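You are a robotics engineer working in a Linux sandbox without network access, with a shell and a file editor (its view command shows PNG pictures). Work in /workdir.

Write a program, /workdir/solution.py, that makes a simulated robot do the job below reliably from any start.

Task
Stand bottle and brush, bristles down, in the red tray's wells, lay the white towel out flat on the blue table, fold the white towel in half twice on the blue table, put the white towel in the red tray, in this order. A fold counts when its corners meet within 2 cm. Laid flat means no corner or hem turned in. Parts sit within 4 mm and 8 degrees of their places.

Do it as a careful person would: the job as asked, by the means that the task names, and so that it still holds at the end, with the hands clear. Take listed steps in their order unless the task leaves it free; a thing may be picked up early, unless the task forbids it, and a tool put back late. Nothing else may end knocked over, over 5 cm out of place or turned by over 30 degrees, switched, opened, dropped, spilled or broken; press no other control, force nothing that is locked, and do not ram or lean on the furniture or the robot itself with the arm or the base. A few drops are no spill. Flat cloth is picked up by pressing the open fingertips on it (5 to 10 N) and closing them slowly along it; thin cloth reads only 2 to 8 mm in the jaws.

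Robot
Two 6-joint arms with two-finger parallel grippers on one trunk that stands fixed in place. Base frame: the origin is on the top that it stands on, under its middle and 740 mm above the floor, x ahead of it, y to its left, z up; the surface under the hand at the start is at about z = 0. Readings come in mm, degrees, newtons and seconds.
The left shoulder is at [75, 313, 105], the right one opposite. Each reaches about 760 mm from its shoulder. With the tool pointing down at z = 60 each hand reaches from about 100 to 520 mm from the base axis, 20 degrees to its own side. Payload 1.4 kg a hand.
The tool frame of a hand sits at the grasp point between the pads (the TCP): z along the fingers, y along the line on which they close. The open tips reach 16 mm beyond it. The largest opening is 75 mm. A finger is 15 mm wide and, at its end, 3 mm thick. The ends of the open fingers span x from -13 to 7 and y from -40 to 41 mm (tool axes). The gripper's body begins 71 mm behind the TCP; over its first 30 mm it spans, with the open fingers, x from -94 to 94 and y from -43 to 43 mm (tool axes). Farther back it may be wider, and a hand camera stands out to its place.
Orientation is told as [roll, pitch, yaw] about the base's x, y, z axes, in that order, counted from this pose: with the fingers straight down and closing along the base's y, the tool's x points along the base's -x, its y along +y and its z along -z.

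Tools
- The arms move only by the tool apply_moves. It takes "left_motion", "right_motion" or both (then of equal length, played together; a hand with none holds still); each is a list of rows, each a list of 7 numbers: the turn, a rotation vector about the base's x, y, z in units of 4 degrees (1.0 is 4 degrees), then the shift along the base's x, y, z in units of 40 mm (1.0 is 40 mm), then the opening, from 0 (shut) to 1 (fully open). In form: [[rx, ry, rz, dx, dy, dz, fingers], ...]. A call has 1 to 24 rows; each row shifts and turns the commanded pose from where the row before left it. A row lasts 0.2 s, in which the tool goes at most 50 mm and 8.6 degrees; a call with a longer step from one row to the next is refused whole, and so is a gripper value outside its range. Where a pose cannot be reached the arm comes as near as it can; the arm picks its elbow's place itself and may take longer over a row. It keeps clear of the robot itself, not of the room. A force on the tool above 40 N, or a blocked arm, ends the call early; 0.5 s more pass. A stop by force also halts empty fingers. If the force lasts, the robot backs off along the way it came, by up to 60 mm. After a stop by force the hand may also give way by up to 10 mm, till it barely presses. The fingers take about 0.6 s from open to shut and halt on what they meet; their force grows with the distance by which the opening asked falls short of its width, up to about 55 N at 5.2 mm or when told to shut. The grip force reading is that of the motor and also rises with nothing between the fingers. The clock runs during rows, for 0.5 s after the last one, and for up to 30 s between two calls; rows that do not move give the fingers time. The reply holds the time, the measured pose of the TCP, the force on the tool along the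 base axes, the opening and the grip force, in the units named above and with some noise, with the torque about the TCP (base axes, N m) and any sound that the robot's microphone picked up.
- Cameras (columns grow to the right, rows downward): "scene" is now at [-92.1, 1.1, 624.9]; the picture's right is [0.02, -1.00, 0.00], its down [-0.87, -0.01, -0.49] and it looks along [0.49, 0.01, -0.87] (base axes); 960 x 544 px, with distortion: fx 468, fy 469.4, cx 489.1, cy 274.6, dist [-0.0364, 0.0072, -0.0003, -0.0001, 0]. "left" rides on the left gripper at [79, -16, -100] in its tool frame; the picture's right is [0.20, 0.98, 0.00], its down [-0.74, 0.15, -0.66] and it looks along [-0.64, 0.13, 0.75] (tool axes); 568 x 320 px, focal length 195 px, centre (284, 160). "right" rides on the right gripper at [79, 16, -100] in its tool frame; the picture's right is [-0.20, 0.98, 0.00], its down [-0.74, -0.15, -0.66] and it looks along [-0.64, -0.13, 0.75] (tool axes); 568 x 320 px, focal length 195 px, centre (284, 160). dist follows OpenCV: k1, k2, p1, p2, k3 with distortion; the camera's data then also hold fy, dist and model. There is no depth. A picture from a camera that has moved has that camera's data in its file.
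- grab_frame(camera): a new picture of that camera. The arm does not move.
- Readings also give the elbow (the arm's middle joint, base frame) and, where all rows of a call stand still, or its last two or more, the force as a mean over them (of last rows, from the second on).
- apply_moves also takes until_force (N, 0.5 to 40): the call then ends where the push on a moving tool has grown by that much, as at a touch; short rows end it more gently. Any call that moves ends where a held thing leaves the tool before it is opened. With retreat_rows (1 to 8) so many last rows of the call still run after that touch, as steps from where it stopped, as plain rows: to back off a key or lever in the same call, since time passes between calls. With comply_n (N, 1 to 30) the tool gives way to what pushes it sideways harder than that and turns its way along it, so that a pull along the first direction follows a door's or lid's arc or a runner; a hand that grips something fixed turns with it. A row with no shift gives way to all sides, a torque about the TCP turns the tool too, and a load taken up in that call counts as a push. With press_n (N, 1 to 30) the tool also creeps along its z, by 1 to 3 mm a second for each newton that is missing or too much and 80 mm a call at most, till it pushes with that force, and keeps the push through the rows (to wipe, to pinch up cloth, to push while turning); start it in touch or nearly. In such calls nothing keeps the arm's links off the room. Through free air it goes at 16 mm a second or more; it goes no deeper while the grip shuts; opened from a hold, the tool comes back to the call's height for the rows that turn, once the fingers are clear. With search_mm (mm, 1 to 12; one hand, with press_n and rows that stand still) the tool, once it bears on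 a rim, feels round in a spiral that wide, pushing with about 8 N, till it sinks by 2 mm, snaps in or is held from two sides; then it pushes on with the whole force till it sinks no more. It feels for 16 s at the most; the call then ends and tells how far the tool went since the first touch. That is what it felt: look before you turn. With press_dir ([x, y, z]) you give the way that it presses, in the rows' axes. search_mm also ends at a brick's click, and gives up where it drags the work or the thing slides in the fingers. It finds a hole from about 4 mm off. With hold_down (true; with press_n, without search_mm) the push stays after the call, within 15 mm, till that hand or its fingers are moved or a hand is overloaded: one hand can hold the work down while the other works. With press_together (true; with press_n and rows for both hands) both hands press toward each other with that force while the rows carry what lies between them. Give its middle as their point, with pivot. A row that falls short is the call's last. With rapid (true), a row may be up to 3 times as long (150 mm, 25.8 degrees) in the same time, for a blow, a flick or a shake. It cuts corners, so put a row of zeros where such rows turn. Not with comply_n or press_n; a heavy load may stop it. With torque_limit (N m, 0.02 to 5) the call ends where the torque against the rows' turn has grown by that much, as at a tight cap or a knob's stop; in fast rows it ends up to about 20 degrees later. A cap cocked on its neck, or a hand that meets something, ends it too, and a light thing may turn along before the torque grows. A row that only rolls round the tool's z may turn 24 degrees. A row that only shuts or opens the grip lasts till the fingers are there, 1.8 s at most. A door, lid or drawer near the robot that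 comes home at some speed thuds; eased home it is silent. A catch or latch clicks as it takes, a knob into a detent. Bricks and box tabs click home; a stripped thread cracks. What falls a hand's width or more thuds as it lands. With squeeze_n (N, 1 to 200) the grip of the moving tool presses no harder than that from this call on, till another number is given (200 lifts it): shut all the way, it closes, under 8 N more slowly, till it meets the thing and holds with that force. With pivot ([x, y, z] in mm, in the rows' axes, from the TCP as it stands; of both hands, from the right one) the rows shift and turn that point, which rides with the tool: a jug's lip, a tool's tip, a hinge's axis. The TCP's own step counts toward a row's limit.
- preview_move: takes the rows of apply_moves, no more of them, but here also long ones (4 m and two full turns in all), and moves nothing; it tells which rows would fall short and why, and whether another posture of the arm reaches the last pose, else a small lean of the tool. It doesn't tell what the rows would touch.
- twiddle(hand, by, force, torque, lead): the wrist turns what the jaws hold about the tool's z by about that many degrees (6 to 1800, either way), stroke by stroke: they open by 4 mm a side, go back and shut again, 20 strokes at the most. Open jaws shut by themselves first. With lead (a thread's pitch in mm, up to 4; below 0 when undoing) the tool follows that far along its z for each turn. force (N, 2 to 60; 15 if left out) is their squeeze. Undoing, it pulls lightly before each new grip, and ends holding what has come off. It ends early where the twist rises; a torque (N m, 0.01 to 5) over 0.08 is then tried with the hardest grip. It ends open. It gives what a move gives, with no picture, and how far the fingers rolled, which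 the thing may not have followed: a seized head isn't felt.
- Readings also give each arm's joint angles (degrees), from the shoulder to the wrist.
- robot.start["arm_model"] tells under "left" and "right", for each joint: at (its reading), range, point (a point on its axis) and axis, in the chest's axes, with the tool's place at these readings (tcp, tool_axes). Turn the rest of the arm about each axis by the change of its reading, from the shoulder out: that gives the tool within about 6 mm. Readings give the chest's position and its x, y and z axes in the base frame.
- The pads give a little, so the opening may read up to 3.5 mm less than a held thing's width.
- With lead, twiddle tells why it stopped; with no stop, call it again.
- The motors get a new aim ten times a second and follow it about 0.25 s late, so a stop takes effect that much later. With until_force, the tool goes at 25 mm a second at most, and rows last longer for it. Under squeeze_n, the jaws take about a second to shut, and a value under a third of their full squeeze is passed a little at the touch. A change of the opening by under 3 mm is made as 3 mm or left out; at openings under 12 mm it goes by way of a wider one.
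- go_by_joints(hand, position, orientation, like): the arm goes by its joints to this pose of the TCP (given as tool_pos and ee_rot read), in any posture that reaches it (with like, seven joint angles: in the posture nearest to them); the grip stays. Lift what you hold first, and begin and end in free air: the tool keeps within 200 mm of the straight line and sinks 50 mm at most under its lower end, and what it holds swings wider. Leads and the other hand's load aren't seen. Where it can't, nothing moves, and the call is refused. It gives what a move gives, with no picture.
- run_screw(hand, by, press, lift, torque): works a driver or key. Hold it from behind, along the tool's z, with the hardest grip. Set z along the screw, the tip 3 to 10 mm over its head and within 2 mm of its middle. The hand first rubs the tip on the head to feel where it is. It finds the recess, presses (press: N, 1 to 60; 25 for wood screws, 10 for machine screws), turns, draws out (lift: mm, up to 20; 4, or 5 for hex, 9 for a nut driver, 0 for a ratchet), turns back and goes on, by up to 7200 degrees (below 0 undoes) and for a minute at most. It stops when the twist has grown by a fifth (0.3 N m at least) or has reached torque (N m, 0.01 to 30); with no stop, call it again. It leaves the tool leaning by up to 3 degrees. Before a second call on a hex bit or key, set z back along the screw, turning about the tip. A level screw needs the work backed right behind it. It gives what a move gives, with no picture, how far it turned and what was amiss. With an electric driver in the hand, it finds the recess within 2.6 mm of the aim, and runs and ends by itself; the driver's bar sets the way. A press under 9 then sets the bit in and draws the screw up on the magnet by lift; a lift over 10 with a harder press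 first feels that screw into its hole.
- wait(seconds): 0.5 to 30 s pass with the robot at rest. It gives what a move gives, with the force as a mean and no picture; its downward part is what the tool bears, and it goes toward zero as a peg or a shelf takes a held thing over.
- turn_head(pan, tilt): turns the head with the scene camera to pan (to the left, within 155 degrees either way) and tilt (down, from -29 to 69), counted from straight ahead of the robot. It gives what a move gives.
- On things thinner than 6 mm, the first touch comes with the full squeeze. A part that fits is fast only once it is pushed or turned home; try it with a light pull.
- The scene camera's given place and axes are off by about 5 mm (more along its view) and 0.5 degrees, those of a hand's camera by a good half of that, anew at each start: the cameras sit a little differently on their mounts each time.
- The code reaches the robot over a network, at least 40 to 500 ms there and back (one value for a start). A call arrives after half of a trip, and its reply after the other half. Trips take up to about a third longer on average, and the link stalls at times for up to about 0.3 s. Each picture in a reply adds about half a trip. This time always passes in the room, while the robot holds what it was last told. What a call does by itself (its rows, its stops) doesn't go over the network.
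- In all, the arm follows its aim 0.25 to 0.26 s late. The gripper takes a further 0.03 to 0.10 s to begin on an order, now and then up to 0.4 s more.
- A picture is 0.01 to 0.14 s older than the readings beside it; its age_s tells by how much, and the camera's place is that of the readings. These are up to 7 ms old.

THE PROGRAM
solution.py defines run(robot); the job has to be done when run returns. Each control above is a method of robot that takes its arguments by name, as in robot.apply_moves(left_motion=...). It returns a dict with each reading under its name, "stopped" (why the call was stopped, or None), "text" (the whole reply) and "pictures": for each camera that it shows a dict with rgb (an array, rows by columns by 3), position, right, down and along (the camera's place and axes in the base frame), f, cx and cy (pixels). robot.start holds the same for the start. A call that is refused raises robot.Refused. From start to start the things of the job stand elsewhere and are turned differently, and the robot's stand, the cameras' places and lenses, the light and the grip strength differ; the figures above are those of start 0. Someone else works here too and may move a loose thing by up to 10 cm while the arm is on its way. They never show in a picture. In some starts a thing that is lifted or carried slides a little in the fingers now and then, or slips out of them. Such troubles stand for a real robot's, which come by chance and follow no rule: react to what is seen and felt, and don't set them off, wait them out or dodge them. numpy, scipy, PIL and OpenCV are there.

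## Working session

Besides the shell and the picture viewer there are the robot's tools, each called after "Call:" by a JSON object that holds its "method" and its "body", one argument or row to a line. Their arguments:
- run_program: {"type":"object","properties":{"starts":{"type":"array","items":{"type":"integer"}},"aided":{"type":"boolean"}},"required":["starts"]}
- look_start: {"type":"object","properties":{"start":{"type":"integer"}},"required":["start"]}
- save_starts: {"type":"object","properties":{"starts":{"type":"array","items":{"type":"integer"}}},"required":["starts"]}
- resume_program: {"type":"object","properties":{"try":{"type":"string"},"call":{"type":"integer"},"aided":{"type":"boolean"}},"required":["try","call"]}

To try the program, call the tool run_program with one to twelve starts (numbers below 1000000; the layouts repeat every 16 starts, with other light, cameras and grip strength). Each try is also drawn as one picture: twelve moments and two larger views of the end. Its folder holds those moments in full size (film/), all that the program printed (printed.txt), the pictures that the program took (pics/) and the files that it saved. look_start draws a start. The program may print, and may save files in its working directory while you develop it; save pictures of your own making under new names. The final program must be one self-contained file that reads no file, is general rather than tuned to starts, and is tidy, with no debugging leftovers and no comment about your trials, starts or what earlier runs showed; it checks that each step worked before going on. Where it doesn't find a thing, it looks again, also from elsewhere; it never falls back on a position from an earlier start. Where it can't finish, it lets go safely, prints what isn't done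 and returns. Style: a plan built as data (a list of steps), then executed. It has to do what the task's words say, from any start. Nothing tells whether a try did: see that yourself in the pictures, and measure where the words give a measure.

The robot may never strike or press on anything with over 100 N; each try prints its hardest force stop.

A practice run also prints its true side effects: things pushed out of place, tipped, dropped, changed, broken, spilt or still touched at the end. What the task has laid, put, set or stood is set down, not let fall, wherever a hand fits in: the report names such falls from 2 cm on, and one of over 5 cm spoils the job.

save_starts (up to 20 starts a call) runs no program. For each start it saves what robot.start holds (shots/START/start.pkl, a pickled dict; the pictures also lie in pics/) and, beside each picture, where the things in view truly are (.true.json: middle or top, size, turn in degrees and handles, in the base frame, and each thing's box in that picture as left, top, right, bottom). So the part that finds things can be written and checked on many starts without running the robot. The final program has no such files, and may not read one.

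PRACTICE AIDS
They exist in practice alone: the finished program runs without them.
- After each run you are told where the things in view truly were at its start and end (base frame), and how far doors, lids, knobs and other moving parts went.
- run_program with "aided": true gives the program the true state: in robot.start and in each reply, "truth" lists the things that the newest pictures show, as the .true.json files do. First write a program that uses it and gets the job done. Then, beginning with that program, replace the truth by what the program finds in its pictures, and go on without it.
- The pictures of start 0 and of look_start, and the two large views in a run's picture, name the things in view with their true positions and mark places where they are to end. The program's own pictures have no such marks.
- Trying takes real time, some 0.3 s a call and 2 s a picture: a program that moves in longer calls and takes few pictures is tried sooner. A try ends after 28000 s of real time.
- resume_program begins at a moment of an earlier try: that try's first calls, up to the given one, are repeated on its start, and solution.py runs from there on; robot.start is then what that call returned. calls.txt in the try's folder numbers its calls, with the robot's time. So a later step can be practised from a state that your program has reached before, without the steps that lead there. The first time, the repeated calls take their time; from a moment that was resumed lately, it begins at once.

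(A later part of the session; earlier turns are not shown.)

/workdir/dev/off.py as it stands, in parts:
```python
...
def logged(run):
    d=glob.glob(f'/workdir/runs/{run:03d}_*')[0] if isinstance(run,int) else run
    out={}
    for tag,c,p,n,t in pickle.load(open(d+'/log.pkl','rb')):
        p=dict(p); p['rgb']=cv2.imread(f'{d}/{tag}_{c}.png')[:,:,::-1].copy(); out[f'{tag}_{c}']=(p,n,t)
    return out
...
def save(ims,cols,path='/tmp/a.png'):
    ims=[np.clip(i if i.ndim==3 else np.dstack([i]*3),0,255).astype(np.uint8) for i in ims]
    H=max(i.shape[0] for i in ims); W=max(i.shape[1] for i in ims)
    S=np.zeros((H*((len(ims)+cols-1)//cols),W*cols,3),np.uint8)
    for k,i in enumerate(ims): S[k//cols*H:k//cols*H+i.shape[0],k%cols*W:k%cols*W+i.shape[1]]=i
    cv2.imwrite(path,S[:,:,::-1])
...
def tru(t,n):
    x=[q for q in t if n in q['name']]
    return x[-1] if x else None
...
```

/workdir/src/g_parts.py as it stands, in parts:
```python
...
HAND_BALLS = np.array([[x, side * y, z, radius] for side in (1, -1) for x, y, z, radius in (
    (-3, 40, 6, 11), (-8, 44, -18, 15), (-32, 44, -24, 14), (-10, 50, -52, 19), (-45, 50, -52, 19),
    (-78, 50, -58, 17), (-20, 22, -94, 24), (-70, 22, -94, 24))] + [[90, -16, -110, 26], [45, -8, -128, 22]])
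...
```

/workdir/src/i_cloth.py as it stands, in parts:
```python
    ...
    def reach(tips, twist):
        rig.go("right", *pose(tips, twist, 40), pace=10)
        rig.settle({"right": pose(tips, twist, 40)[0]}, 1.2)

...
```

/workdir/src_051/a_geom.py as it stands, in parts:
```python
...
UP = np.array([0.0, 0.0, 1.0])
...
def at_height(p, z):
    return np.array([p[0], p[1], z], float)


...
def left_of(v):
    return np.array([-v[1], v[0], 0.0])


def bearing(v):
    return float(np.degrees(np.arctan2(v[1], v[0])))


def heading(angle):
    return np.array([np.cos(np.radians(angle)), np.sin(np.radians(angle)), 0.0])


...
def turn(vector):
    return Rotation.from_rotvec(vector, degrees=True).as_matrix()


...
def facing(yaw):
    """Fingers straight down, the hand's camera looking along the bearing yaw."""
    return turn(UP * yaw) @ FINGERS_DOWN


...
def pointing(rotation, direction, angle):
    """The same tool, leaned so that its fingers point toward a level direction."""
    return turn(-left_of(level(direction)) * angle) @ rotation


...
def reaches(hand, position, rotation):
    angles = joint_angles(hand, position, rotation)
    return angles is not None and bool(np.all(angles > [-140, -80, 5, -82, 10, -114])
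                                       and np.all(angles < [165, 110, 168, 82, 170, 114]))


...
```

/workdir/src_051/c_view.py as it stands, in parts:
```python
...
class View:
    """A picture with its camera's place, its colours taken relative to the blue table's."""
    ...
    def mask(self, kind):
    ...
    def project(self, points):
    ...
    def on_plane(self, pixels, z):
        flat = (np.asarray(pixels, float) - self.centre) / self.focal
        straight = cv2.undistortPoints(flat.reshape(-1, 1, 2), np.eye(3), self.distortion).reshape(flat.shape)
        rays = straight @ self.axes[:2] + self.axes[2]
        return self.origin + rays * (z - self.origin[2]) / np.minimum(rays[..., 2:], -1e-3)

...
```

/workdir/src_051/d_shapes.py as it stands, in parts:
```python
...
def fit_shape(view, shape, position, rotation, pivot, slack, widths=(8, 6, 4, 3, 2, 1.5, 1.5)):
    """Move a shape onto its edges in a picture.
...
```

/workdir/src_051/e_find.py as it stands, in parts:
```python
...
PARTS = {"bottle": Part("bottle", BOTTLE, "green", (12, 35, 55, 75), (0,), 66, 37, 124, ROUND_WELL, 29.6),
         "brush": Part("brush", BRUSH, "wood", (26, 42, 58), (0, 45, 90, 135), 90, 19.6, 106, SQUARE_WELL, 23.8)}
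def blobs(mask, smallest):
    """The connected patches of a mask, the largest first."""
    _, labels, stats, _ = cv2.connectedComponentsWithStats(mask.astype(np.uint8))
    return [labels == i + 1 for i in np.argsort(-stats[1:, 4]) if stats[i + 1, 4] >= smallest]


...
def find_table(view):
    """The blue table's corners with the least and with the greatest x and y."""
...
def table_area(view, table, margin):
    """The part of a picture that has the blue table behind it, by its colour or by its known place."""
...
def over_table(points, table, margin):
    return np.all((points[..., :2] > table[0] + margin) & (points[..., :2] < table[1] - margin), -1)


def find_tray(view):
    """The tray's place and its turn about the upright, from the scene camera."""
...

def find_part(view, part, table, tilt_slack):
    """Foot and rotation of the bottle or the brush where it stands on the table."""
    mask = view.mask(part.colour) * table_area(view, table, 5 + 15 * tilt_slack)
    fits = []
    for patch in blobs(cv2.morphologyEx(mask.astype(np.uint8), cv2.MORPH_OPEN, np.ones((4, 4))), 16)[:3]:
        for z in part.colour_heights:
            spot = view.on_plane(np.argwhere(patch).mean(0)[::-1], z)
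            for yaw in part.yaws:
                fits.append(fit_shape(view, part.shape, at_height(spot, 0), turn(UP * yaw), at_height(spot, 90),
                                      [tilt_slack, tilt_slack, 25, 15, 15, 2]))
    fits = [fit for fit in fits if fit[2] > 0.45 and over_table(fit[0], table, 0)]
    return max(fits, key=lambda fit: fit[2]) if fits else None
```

```bash
cd /workdir && cat > dev/lying.py <<'E'
exec(open('/workdir/dev/off.py').read())
def low(p,R): return (HAND_BALLS[2:,:3]@R.T+p)[:,2].__sub__(HAND_BALLS[2:,3])[[i for i in range(len(HAND_BALLS)-2) if i not in (6,7)]].min()
print('pick: max lean toward foot (flip a/b) for d = 0..330')
for x,y in ((180,430),(250,420),(350,480),(450,450),(550,400),(250,100),(250,250),(330,250),(420,300),(550,250),(450,100),(540,0),(400,-50)):
    row=[]
    for d in range(0,360,30):
        o=[]
        for flip in (0,180):
            ok=[l for l in range(-40,46,5) for R in [pointing(facing(d+flip),heading(d),l)] for p in [np.array([x,y,19.])] if reaches('left',p,R) and reaches('left',p+UP*40,R) and low(p,R)>4]
            o.append(f'{max(ok):3d}' if ok else '  .')
        row.append('/'.join(o))
    print(x,y,' '.join(row))
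print('stand: max lean for lean direction, camera low/high')
for x,y,z in ((220,331,105),(220,231,105),(220,431,105),(450,300,101),(450,150,101)):
    row=[]
    for d in range(0,360,30):
        o=[]
        for flip in (0,180):
            ok=[l for l in range(0,100,5) for R in [pointing(facing(d+flip),heading(d),l)] for p in [np.array([x,y,z])] if reaches('left',p,R) and reaches('left',p+UP*40,R) and low(p,R)>4]
            o.append(f'{max(ok):3d}' if ok else '  .')
        row.append('/'.join(o))
    print(x,y,' '.join(row))
E
python3 dev/lying.py; grep -l "brush.*\(slipped\|stopped\|not in\)" runs/*/printed.txt | head; grep -h "stand the" runs/04[3-9]*/printed.txt runs/05*/printed.txt | sort | uniq -c
```

```text
pick: max lean toward foot (flip a/b) for d = 0..330
180 430  45/ 35  45/  .  45/  .  45/ 35  45/ 35  25/ 35 -10/ 35   ./ 30   ./ 30 -15/ 35  20/ 35  45/ 35
250 420  45/  .  45/  .  45/  .  45/ 35  40/ 35   5/ 35   ./ 25   ./ 25   ./ 25   0/ 35  35/ 35  45/ 35
350 480  45/  .  45/  .  45/  .  45/ 35  45/ 35   5/ 25   ./ 10   ./ 10   ./ 10  -5/ 20  45/ 35  45/ 35
450 450  45/  .  45/  .  45/  .  45/ 35  30/ 25   ./  5   ./  0   ./  0   ./  0  15/ 10  45/ 35  45/  .
550 400  45/  .  45/  .  45/  .   ./ 35 -10/-30   ./-20   ./-20   ./-20   ./-20 -25/  .  45/ 35  45/  .
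250 100  45/ 35  45/ 35  20/ 35 -35/ 25   ./ 20   ./ 20 -25/ 25  25/ 35  45/ 35  45/ 35  45/  .  45/  .
250 250  45/  .  45/ 35  45/ 35  20/ 35 -15/ 35   ./ 30   ./ 30 -15/ 35  20/ 35  45/ 35  45/ 35  45/  .
330 250  45/  .  45/  .  45/ 35  30/ 35 -20/ 25   ./ 20   ./ 20   ./ 25  20/ 35  45/ 35  45/ 35  45/  .
420 300  45/  .  45/  .  45/ 35  45/ 35   0/ 20   ./ 10   ./  5   ./ 10   0/ 20  45/ 35  45/ 35  45/  .
550 250  45/  .  45/  .  45/ 35   ./  .   ./-20   ./-15   ./-15   ./-20  -5/-20   ./  .  45/  .  45/  .
450 100  45/  .  45/ 35  45/ 35   5/  0   ./ -5   ./ -5   ./ -5 -15/  0  30/ 30  45/ 35  45/  .  45/  .
540 0  45/  .   ./  .   ./  . -35/  .   ./-35   ./-35   ./-35   ./  .   ./  .   ./ 35  45/  .  45/  .
400 -50  45/  .  45/ 35  -5/-25   ./-15   ./-15   ./-15   ./-15  -5/-25  45/ 35  45/  .  45/  .  45/  .
stand: max lean for lean direction, camera low/high
220 331  60/  .  75/ 40  50/  .   ./  .   ./  .   ./  .   ./  0   ./  0   ./  .   ./  .  15/  .  60/  .
220 231  80/ 65  50/ 40   ./  .   ./  .   ./  0   ./  0   ./  0   ./  0   ./  .  30/  .  70/ 75  60/  .
220 431  80/ 80  70/  .  75/  .  70/ 80  20/ 25   ./  0   ./  0   ./  0   ./  0   ./  0   0/  5  40/ 50
450 300  80/  .  80/  .  80/ 80   ./  .   ./  .   ./  .   ./  .   ./  .   ./  .   ./  .  80/ 80  80/  .
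450 150  80/  .  80/  .   ./  .   ./  .   ./  .   ./  .   ./  .   ./  .   ./  .  80/ 80  80/  .  80/  .
runs/048_start121/printed.txt
      2 Not done: stand the bottle in its well; stand the brush in its well
      5 Not done: stand the bottle in its well; stand the brush in its well; lay the towel out flat; fold the towel in half; draw the folded towel in line with the tray; fold the towel in half again; put the towel in the tray
      3 Not done: stand the brush in its well; lay the towel out flat; fold the towel in half; draw the folded towel in line with the tray; fold the towel in half again; put the towel in the tray
     18 check failed: stand the bottle in its well
     16 check failed: stand the brush in its well
      3 stand the bottle in its well: the bottle has slipped in the fingers
      3 stand the bottle in its well: the bottle is not in the fingers
     43 stand the bottle in its well: the bottle is not to be seen
     11 stand the bottle in its well: the bottle was stopped on its way
      1 stand the brush in its well: the brush does not go into its well
      4 stand the brush in its well: the brush is no longer there
      8 stand the brush in its well: the brush is not to be seen
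      1 stand the brush in its well: the brush was stopped on its way
      2 stand the brush in its well: the tray is not where it was
```

```bash
cd /workdir && ls runs/052_start126 runs/052_start121 | head -60 | tr '\n' ' '; cat runs/052_start126/calls.txt | sed -n 20,45p | cut -c1-120; python3 - <<'E'
exec(open('/workdir/dev/off.py').read())
ims=[]
for d in ('052_start126','052_start121','048_start126','048_start121','047_start111','048_start113','051_start205','051_start210','050_start207'):
    L=logged('/workdir/runs/'+d); ks=[k for k in L if 'scene' in k]
    k=ks[-1]; p,n,t=L[k]; v=View(p); b=tru(t,'bottle') if t else None
    m=np.argwhere(v.mask('green')*table_area(v,np.array([[0,-550],[575,570]]),0)>0); c=v.project(np.array(b['centre'])) if b else np.median(m,0)[::-1]
    x,y=int(np.clip(c[0]-75,0,810)),int(np.clip(c[1]-65,0,414)); print(d,k,b and (b['centre'],b['yaw'],b['tilt']))
    ims.append(cv2.resize(p['rgb'][y:y+130,x:x+150],None,fx=3,fy=3,interpolation=cv2.INTER_CUBIC))
save(ims,3)
E
```

```text
runs/052_start121: 000_scene.png 001_left.png 002_left.png 003_left.png 004_left.png 005_left.png 006_scene.png 007_scene.png 008_scene.png 009_scene.png 010_scene.png 011_scene.png 012_scene.png 013_scene.png 014_scene.png 015_scene.png 016_scene.png 017_scene.png 018_scene.png 019_scene.png 020_scene.png 021_scene.png 022_scene.png 023_scene.png 024_scene.png 025_scene.png 026_scene.png 027_scene.png 028_scene.png 029_scene.png 030_scene.png 031_scene.png 032_scene.png 033_scene.png 034_scene.png 035_scene.png 036_scene.png 037_scene.png 038_scene.png 039_scene.png 040_scene.png 041_scene.png calls.txt film film.png log.pkl notes.txt pics printed.txt solution.py trace.txt  runs/052_start126: 000_scene.png 001_left.png 002_left.png 003_left.png 004_left.png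 005_left.png 20 27.3 s grab_frame
21 28.9 s apply_moves
22 30.9 s apply_moves
23 32.3 s apply_moves
24 32.7 s grab_frame
25 35.6 s apply_moves
26 36.8 s apply_moves
27 38.2 s apply_moves
28 40.1 s apply_moves
29 44.4 s apply_moves
30 44.8 s grab_frame
31 45.4 s grab_frame
32 47.7 s turn_head
33 48.0 s grab_frame
34 50.7 s turn_head
35 51.0 s grab_frame
36 53.3 s turn_head
37 53.6 s grab_frame
38 55.9 s turn_head
39 56.2 s grab_frame
40 56.9 s grab_frame
41 59.2 s turn_head
42 59.5 s grab_frame
43 62.2 s turn_head
44 62.5 s grab_frame
45 64.9 s turn_head
052_start126 041_scene ([352.0, 484.0, 19.0], -125.0, 90)
052_start121 041_scene ([235.0, 315.0, 78.0], -123.0, 24)
048_start126 027_scene ([79.0, 438.0, 19.0], 35.0, 90)
048_start121 036_scene ([221.0, 331.0, 66.0], -126.0, 0)
047_start111 044_scene ([221.0, 433.0, 66.0], -52.0, 0)
048_start113 035_scene ([219.0, 331.0, 66.0], 3.0, 0)
051_start205 039_scene ([335.0, 343.0, 35.0], -108.0, 74)
051_start210 040_scene ([492.0, 603.0, 19.0], 88.0, 90)Traceback (most recent call last):
  File "<stdin>", line 4, in <module>
  File "<string>", line 9, in logged
FileNotFoundError: [Errno 2] No such file or directory: '/workdir/runs/050_start207/log.pkl'
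```

View /tmp/a.png

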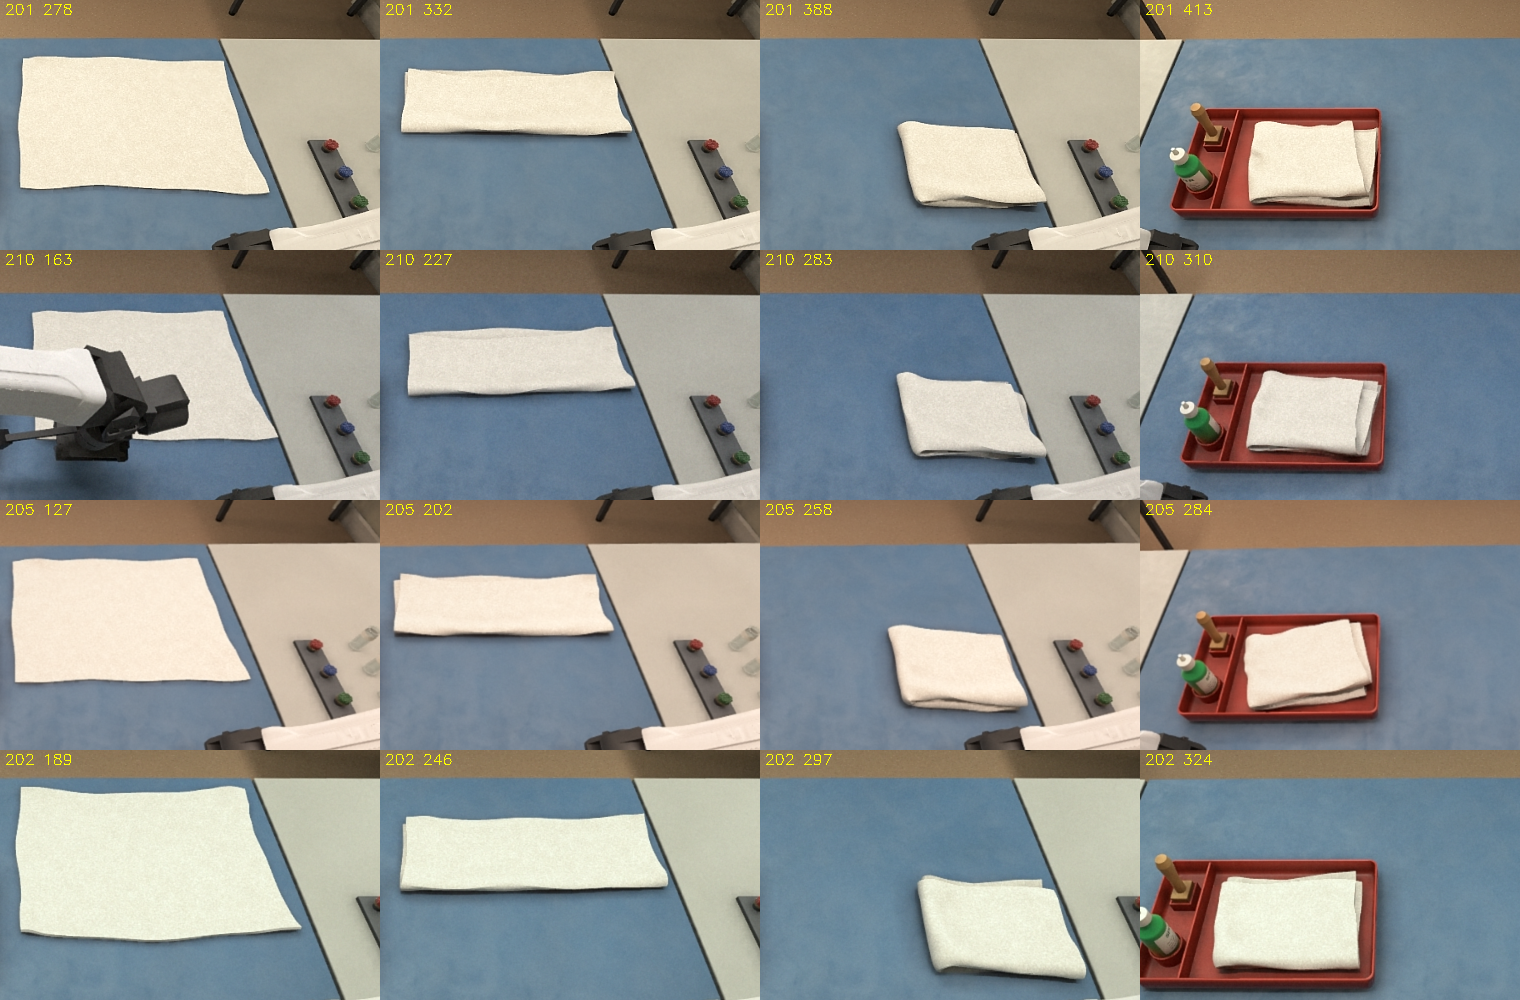

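```bash
cd /workdir && python3 - <<'E'
exec(open('/workdir/dev/off.py').read())
ims=[]
for d in ('052_start126','052_start121','048_start126','051_start205','051_start210','048_start121'):
    L=logged('/workdir/runs/'+d); ks=[k for k in L if 'scene' in k]
    k=ks[-1] if d!='048_start121' else ks[1]; p,n,t=L[k]; v=View(p); b=tru(t,'bottle') if t else None
    c=v.project(np.array(b['centre']))
    x,y=int(np.clip(c[0]-75,0,810)),int(np.clip(c[1]-65,0,414)); print(d,k,b)
    ims.append(cv2.resize(p['rgb'][y:y+130,x:x+150],None,fx=3,fy=3,interpolation=cv2.INTER_CUBIC))
save(ims,3)
E
```

```text
052_start126 041_scene {'name': 'green spotter bottle', 'centre': [352.0, 484.0, 19.0], 'size': [38.0, 38.0, 124.0], 'yaw': -125.0, 'tilt': 90, 'foot_top_z': [-3.0, 41.0]}
052_start121 041_scene {'name': 'green spotter bottle', 'centre': [235.0, 315.0, 78.0], 'size': [38.0, 38.0, 124.0], 'yaw': -123.0, 'tilt': 24, 'foot_top_z': [12.0, 144.0]}
048_start126 027_scene {'name': 'green spotter bottle', 'centre': [79.0, 438.0, 19.0], 'size': [38.0, 38.0, 124.0], 'yaw': 35.0, 'tilt': 90, 'foot_top_z': [-3.0, 41.0]}
051_start205 039_scene {'name': 'green spotter bottle', 'centre': [335.0, 343.0, 35.0], 'size': [38.0, 38.0, 124.0], 'yaw': -108.0, 'tilt': 74, 'foot_top_z': [-7.0, 77.0]}
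051_start210 040_scene {'name': 'green spotter bottle', 'centre': [492.0, 603.0, 19.0], 'size': [38.0, 38.0, 124.0], 'yaw': 88.0, 'tilt': 90, 'foot_top_z': [0.0, 38.0]}
048_start121 007_scene {'name': 'green spotter bottle', 'centre': [221.0, 331.0, 66.0], 'size': [38.0, 38.0, 124.0], 'yaw': -126.0, 'tilt': 0, 'foot_top_z': [4.0, 128.0]}
```

View /tmp/a.png

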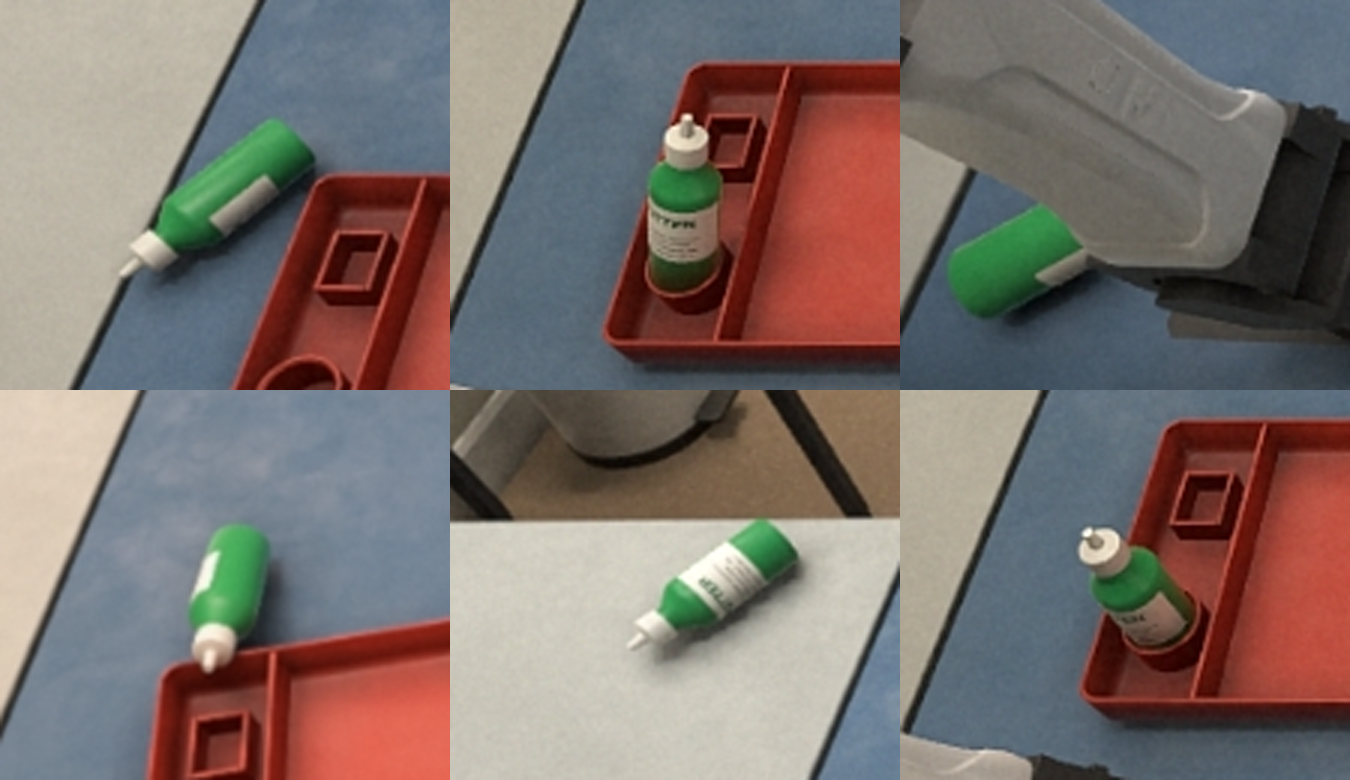

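```bash
cd /workdir && python3 - <<'E'
def sub(f,a,b,n=1):
    s=open(f).read(); assert s.count(a)>=1,(f,a); open(f,'w').write(s.replace(a,b) if n==0 else s.replace(a,b,n))
e='src/e_find.py'
s=open(e).read().rstrip('\n')+'''


def find_fallen(view, part, table):
    """Foot and rotation of a part that lies or leans somewhere within the left hand's reach."""
    mask = view.mask(part.colour) * table_area(view, table + [[0, 0], [0, 350]], 5)
    patches = blobs(cv2.morphologyEx(mask.astype(np.uint8), cv2.MORPH_OPEN, np.ones((4, 4))), 40)
    if not patches:
        return None
    pixels = np.argwhere(np.any(patches, 0))[:, ::-1]
    largest = view.on_plane(np.argwhere(patches[0]).mean(0)[::-1], 30)
    pixels = pixels[np.linalg.norm(view.on_plane(pixels, 30) - largest, axis=1) < 100]
    middle, fits = np.array(cv2.minAreaRect(pixels.astype(np.float32))[0]), []
    for tilt, floor in ((90, 0), (70, 5), (45, 10), (22, 15)):
        for angle in range(0, 360, 24):
            for yaw in part.yaws[::2]:
                rotation = turn(left_of(heading(angle)) * tilt) @ turn(UP * (angle + yaw))
                half = np.mean(part.colour_heights) * rotation[:, 2]
                centre = view.on_plane(middle, floor + half[2] + 17 * np.sin(np.radians(tilt)))
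                fits.append(fit_shape(view, part.shape, centre - half, rotation, centre, [10, 10, 10, 10, 10, 6]))
    return max((fit for fit in fits if fit[2] > 0.45), key=lambda fit: fit[2], default=None)
'''
open(e,'w').write(s)
E
cat > dev/fallen.py <<'E'
exec(open('/workdir/dev/off.py').read())
import time
ims=[]
for d in ('052_start126','052_start121','048_start126','051_start205','051_start210','048_start113','047_start111','048_start121'):
    L=logged('/workdir/runs/'+d); ks=[k for k in L if 'scene' in k]; table=find_table(View(L[ks[0]][0]))
    for k in ks[-5:-1]:
        p,n,t=L[k]; v=View(p); 
        for name in PARTS:
            b=tru(t,name)
            if not b or not b['tilt']: continue
            t0=time.time(); up=find_part(v,PARTS[name],table,0.3); f=find_fallen(v,PARTS[name],table)
            print(d,k,name,b['centre'],b['tilt'],'upright',up and round(up[2],2),f and (f[0]+f[1][:,2]*PARTS[name].height/2-b['centre'],round(np.degrees(np.arccos(f[1][2,2]))),round(bearing(f[1][:,2])),round(f[2],2)),round(time.time()-t0,1))
E
python3 dev/fallen.py
```

```text
052_start126 037_scene bottle [352.0, 484.0, 19.0] 90 upright None (array([-7.2,  8.6, -0.1]), 87, 148, 0.82) 1.1
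052_start126 038_scene bottle [352.0, 484.0, 19.0] 90 upright None (array([-12.1,   2.9,   1.1]), 83, 153, 0.84) 0.9
052_start126 039_scene bottle [352.0, 484.0, 19.0] 90 upright None (array([-1.1, 14.3, -4.2]), 103, 132, 0.92) 1.0
052_start126 040_scene bottle [352.0, 484.0, 19.0] 90 upright None (array([-5.8,  8.6, -0.1]), 88, 148, 0.8) 1.0
052_start121 037_scene bottle [235.0, 315.0, 78.0] 24 upright None (array([ 1.8, -2.5, -2.9]), 25, -48, 0.77) 0.8
052_start121 038_scene bottle [235.0, 315.0, 78.0] 24 upright None (array([10.9,  1.9,  0.7]), 21, -81, 0.7) 0.8
052_start121 039_scene bottle [235.0, 315.0, 78.0] 24 upright None (array([ 9.3, -5.4, -0.7]), 24, -83, 0.61) 1.0
052_start121 040_scene bottle [235.0, 315.0, 78.0] 24 upright None (array([ 0.1, -2.2, -3.2]), 25, -49, 0.76) 1.0
048_start126 023_scene bottle [79.0, 438.0, 19.0] 90 upright None (array([-39.9,   1.6,  46.2]), 43, -93, 0.59) 1.0
048_start126 024_scene bottle [79.0, 438.0, 19.0] 90 upright None None 0.2
048_start126 025_scene bottle [79.0, 438.0, 19.0] 90 upright None (array([-36.7,  69.8, -11.2]), 123, 95, 0.59) 1.1
048_start126 026_scene bottle [79.0, 438.0, 19.0] 90 upright None (array([-38.3,   5.4,  46.3]), 44, -94, 0.53) 1.0
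051_start205 035_scene bottle [335.0, 343.0, 35.0] 74 upright None (array([-18.2,  -4.2,   5.5]), 72, -167, 0.74) 1.0
051_start205 036_scene bottle [335.0, 343.0, 35.0] 74 upright None (array([-13.6,  -8.4,   5.1]), 72, -165, 0.75) 0.9
051_start205 037_scene bottle [335.0, 343.0, 35.0] 74 upright None (array([-19.3,  -3.1,   4.8]), 72, -166, 0.7) 1.1
051_start205 038_scene bottle [335.0, 343.0, 35.0] 74 upright None (array([-16.7,  -1. ,   4.2]), 73, -167, 0.73) 1.0
051_start210 036_scene bottle [492.0, 603.0, 19.0] 90 upright None (array([  2. , -14.2,  -7.9]), 113, 113, 0.6) 0.9
051_start210 037_scene bottle [492.0, 603.0, 19.0] 90 upright None (array([  6.7, -14.7,  -3.3]), 98, 134, 0.53) 0.8
051_start210 038_scene bottle [492.0, 603.0, 19.0] 90 upright None (array([ 43.9, -21.8,  -4.3]), 114, 55, 0.58) 0.9
051_start210 039_scene bottle [492.0, 603.0, 19.0] 90 upright None (array([ -0.2, -14.1,  -8. ]), 112, 112, 0.59) 1.0
048_start113 030_scene brush [462.0, 105.0, 12.0] 92 upright None (array([-43.5,   1.2,  53.8]), 10, -118, 0.63) 2.0
048_start113 031_scene brush [462.0, 105.0, 12.0] 92 upright None (array([-5.9,  7.4, 24.7]), 68, 0, 0.67) 2.0
048_start113 032_scene brush [462.0, 105.0, 12.0] 92 upright 0.61 (array([-48.5,   0.3,  53.2]), 5, -96, 0.7) 1.7
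048_start113 034_scene brush [462.0, 105.0, 12.0] 92 upright None (array([-36.9,   1.6,  53.8]), 17, -25, 0.66) 1.8
047_start111 040_scene brush [303.0, 389.0, 42.0] 83 upright None (array([ 3.2, -2.8, -2.6]), 81, -77, 0.76) 2.1
047_start111 041_scene brush [303.0, 389.0, 42.0] 83 upright None (array([ 1.9, -6.7, -1. ]), 84, -74, 0.71) 2.5
047_start111 042_scene brush [303.0, 389.0, 42.0] 83 upright None (array([-1.1, -9.3, -0.6]), 82, -75, 0.76) 2.2
047_start111 043_scene brush [303.0, 389.0, 42.0] 83 upright None (array([ 0.8, -7.5, -0.5]), 82, -76, 0.76) 2.2
048_start121 032_scene brush [283.0, 333.0, 53.0] 49 upright None (array([ 2. , -4.5,  6.4]), 50, -179, 0.59) 2.2
048_start121 033_scene brush [283.0, 333.0, 53.0] 49 upright None (array([ -4.6, -14.1,   8.3]), 49, 179, 0.66) 2.7
048_start121 034_scene brush [283.0, 333.0, 53.0] 49 upright None (array([-11.2, -13.3,  14.1]), 48, -180, 0.64) 2.3
048_start121 035_scene brush [283.0, 333.0, 53.0] 49 upright None (array([ -8.2, -13.3,  14.5]), 48, -180, 0.67) 1.9
```

```bash
cd /workdir && python3 - <<'E'
s=open('src/e_find.py').read()
i=s.index('def find_part(')
s=s[:i]+'''def find_standing(view, part, table, tilt_slack):
    """Foot and rotation of the bottle or the brush where it stands on the table, and how well they fit."""
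    mask = view.mask(part.colour) * table_area(view, table, 5 + 15 * tilt_slack)
    fits = []
    for patch in blobs(cv2.morphologyEx(mask.astype(np.uint8), cv2.MORPH_OPEN, np.ones((4, 4))), 16)[:3]:
        for z in part.colour_heights:
            spot = view.on_plane(np.argwhere(patch).mean(0)[::-1], z)
            for yaw in part.yaws:
                fits.append(fit_shape(view, part.shape, at_height(spot, 0), turn(UP * yaw), at_height(spot, 90),
                                      [tilt_slack, tilt_slack, 25, 15, 15, 2]))
    return max((fit for fit in fits if fit[2] > 0.45 and over_table(fit[0], table, 0)), key=lambda fit: fit[2], default=None)


def find_fallen(view, part, table, tilt_slack, tray):
    """The same for a part that lies flat, even on the next table, or leans on the tray."""
    mask = view.mask(part.colour) * table_area(view, table + [[0, 0], [0, 350]], 5 + 15 * tilt_slack)
    patches = blobs(cv2.morphologyEx(mask.astype(np.uint8), cv2.MORPH_OPEN, np.ones((3, 3))), 30)
    if not patches:
        return None
    pixels = np.argwhere(np.any(patches, 0))[:, ::-1]
    spot = view.on_plane(np.argwhere(patches[0]).mean(0)[::-1], 30)
    pixels = pixels[np.linalg.norm(view.on_plane(pixels, 30) - spot, axis=1) < 100]
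    middle, fits = np.array(cv2.minAreaRect(pixels.astype(np.float32))[0]), []
    postures = [(90, 0, tilt_slack + 0.5)]
    if np.all(abs((spot - tray[0]) @ tray[1]) < [165, 230, 100]):
        postures += [(85, 22, 6), (68, 5, 8), (45, 10, 10), (22, 15, 10)]
    for tilt, floor, slack in postures:
        for angle in range(0, 360, 20):
            for yaw in part.yaws[::2]:
                rotation = turn(left_of(heading(angle)) * tilt) @ turn(UP * (angle + yaw))
                half = np.mean(part.colour_heights) * rotation[:, 2]
                centre = view.on_plane(middle, floor + half[2] + 16 * np.sin(np.radians(tilt)))
                foot, rotation, confirmed = fit_shape(view, part.shape, centre - half, rotation, centre,
                                                      [slack, slack, 10, 10, 10, 2 + slack / 2])
                fits.append((foot, rotation, confirmed - 0.06 * bool(floor)))
    return max((fit for fit in fits if fit[2] > 0.45), key=lambda fit: fit[2], default=None)
'''
open('src/e_find.py','w').write(s)
E
sed -i 's/up=find_part(v,PARTS\[name\],table,0.3); f=find_fallen(v,PARTS\[name\],table)/sl=0.3 if "scene" in k else 3.0; up=find_standing(v,PARTS[name],table,sl); f=find_fallen(v,PARTS[name],table,sl,tray)/; s/table=find_table(View(L\[ks\[0\]\]\[0\]))/table=find_table(View(L[ks[0]][0])); tray=find_tray(View(L[ks[0]][0]))/; s/ks\[-5:-1\]:/ks[-5:-3]+[k for k in L if "left" in k][-2:]:/' dev/fallen.py; python3 dev/fallen.py
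cat > dev/fallen2.py <<'E'
exec(open('/workdir/dev/off.py').read())
from multiprocessing import Pool
def f(d):
    L=logged(d); ks=list(L); v=View(L[ks[0]][0]); table=find_table(v); tray=find_tray(v); o=d[-12:]
    firsts=[b for a,b in zip(ks,ks[1:]) if 'scene' in a and 'left' in b][:2]
    for name,k,sl in (('bottle',ks[0],.3),('brush',ks[0],.3),*zip(PARTS,firsts,(3,3))):
        v=View(L[k][0]); a=find_standing(v,PARTS[name],table,sl); b=find_fallen(v,PARTS[name],table,sl,tray)
        o+=f" | {name} {k[4:]} {a and round(a[2],2)} {b and (round(b[2],2),round(np.degrees(np.arccos(b[1][2,2]))))}"
    return o
with Pool(6) as p: print(*p.map(f,sorted(glob.glob('/workdir/runs/049_*')+glob.glob('/workdir/runs/051_*'))),sep='\n')
E
python3 dev/fallen2.py
```

```text
052_start126 037_scene bottle [352.0, 484.0, 19.0] 90 upright None (array([-4.7, 10.6, -2.9]), 90, 145, 0.81) 1.3
052_start126 038_scene bottle [352.0, 484.0, 19.0] 90 upright None (array([-8.5,  5.4, -3.1]), 90, 146, 0.83) 1.2
052_start121 037_scene bottle [235.0, 315.0, 78.0] 24 upright None (array([ 3.2, -1.1, -5.3]), 25, -47, 0.7) 1.2
052_start121 038_scene bottle [235.0, 315.0, 78.0] 24 upright None (array([11.2,  2.4, -0.5]), 21, -82, 0.63) 1.2
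052_start121 005_left bottle [235.0, 315.0, 78.0] 24 upright 0.54 (array([ 16.9, -27. , -56.4]), 89, -47, 0.51) 1.7
048_start126 023_scene bottle [79.0, 438.0, 19.0] 90 upright None None 0.5
048_start126 024_scene bottle [79.0, 438.0, 19.0] 90 upright None None 0.2
051_start205 035_scene bottle [335.0, 343.0, 35.0] 74 upright None (array([-17.9,  -4.4,   5.4]), 72, -166, 0.68) 1.2
051_start205 036_scene bottle [335.0, 343.0, 35.0] 74 upright None (array([-13.8,  -7.5,   4.5]), 72, -168, 0.69) 1.0
051_start210 036_scene bottle [492.0, 603.0, 19.0] 90 upright None (array([ -2.3, -18.3,  -3.7]), 90, 147, 0.53) 0.3
051_start210 037_scene bottle [492.0, 603.0, 19.0] 90 upright None (array([  5.3, -14.1,  -3. ]), 90, 146, 0.52) 0.3
048_start113 030_scene brush [462.0, 105.0, 12.0] 92 upright None (array([ 2.5, 10.7,  3.3]), 90, 3, 0.75) 0.8
048_start113 031_scene brush [462.0, 105.0, 12.0] 92 upright None (array([15.6, 12.2,  3.5]), 90, 2, 0.46) 0.8
048_start113 029_left brush [462.0, 105.0, 12.0] 92 upright None (array([-4.8, -9.7,  2.1]), 96, 6, 0.58) 1.2
048_start113 033_left brush [462.0, 105.0, 12.0] 92 upright None (array([ -5.4, -10.1,   1.8]), 96, 5, 0.58) 1.2
047_start111 040_scene brush [303.0, 389.0, 42.0] 83 upright None (array([ 18.1,  10.1, -25.4]), 90, -70, 0.73) 2.8
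047_start111 041_scene brush [303.0, 389.0, 42.0] 83 upright None (array([-0.5, -9.4,  2.8]), 84, -74, 0.66) 3.3
047_start111 021_left brush [310.0, 432.0, 76.0] 4 upright 0.57 (array([-2.3,  3.7, -2. ]), 3, -86, 0.71) 3.8
047_start111 022_left brush [310.0, 432.0, 76.0] 4 upright 0.56 (array([-2.3,  4.4, -2.2]), 1, -80, 0.71) 3.7
048_start121 032_scene brush [283.0, 333.0, 53.0] 49 upright None (array([  8.1,  22.4, -36.8]), 90, -12, 0.52) 2.8
048_start121 033_scene brush [283.0, 333.0, 53.0] 49 upright None (array([-37.3,  -5.6,   6.5]), 57, -156, 0.46) 3.7
048_start121 014_left brush [538.0, 191.0, 53.0] 1 upright 0.54 None 1.1
049_start113 | bottle scene 0.7 (0.59, 90) | brush scene 0.78 (0.56, 90) | bottle left 0.68 None | brush left 0.71 None
049_start118 | bottle scene 0.72 (0.62, 90) | brush scene 0.72 (0.52, 90) | bottle left 0.73 (0.48, 90) | brush left 0.71 None
049_start121 | bottle scene 0.76 (0.52, 90) | brush scene 0.73 (0.6, 90) | bottle left 0.66 None | brush left 0.53 None
049_start123 | bottle scene 0.68 (0.65, 90) | brush scene 0.62 (0.56, 90) | bottle left 0.67 None | brush left 0.75 None
049_start126 | bottle scene 0.62 (0.59, 90) | brush scene 0.75 (0.61, 90) | bottle left 0.57 None | brush left 0.7 None
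/049_start34 | bottle scene 0.72 (0.59, 90) | brush scene 0.79 (0.58, 90) | bottle left 0.54 None | brush left 0.5 None
/049_start55 | bottle scene 0.66 (0.62, 90) | brush scene 0.74 (0.56, 90) | bottle left 0.68 None | brush left 0.64 None
/049_start57 | bottle scene 0.73 (0.56, 90) | brush scene 0.73 (0.58, 90) | bottle left 0.69 (0.45, 91) | brush left 0.54 None
/049_start63 | bottle scene 0.59 None | brush scene 0.7 (0.5, 90) | bottle left 0.58 None | brush left 0.67 None
/049_start82 | bottle scene 0.66 (0.57, 90) | brush scene 0.73 (0.65, 90) | bottle left 0.62 None | brush left 0.56 None
/049_start86 | bottle scene 0.74 (0.64, 90) | brush scene 0.75 (0.59, 90) | bottle left 0.64 None | brush left 0.64 None
/049_start96 | bottle scene 0.68 (0.57, 90) | brush scene 0.8 (0.59, 90) | bottle left 0.62 (0.46, 90) | brush left 0.67 None
051_start201 | bottle scene 0.77 (0.54, 90) | brush scene 0.78 (0.61, 90) | bottle left 0.64 None | brush left 0.5 None
051_start202 | bottle scene 0.71 (0.62, 90) | brush scene 0.78 (0.5, 90) | bottle left 0.71 (0.46, 90) | brush left 0.67 (0.52, 91)
051_start203 | bottle scene 0.71 (0.51, 90) | brush scene 0.6 (0.51, 90) | bottle left 0.6 None | brush left 0.61 (0.54, 89)
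051_start205 | bottle scene 0.58 (0.52, 90) | brush scene 0.81 (0.61, 90) | bottle left 0.64 None
051_start207 | bottle scene 0.56 None | brush scene 0.77 (0.49, 90) | bottle left 0.64 None | brush left 0.69 None
051_start210 | bottle scene 0.67 (0.57, 90) | brush scene 0.76 (0.66, 90) | bottle left 0.67 (0.46, 92)
```

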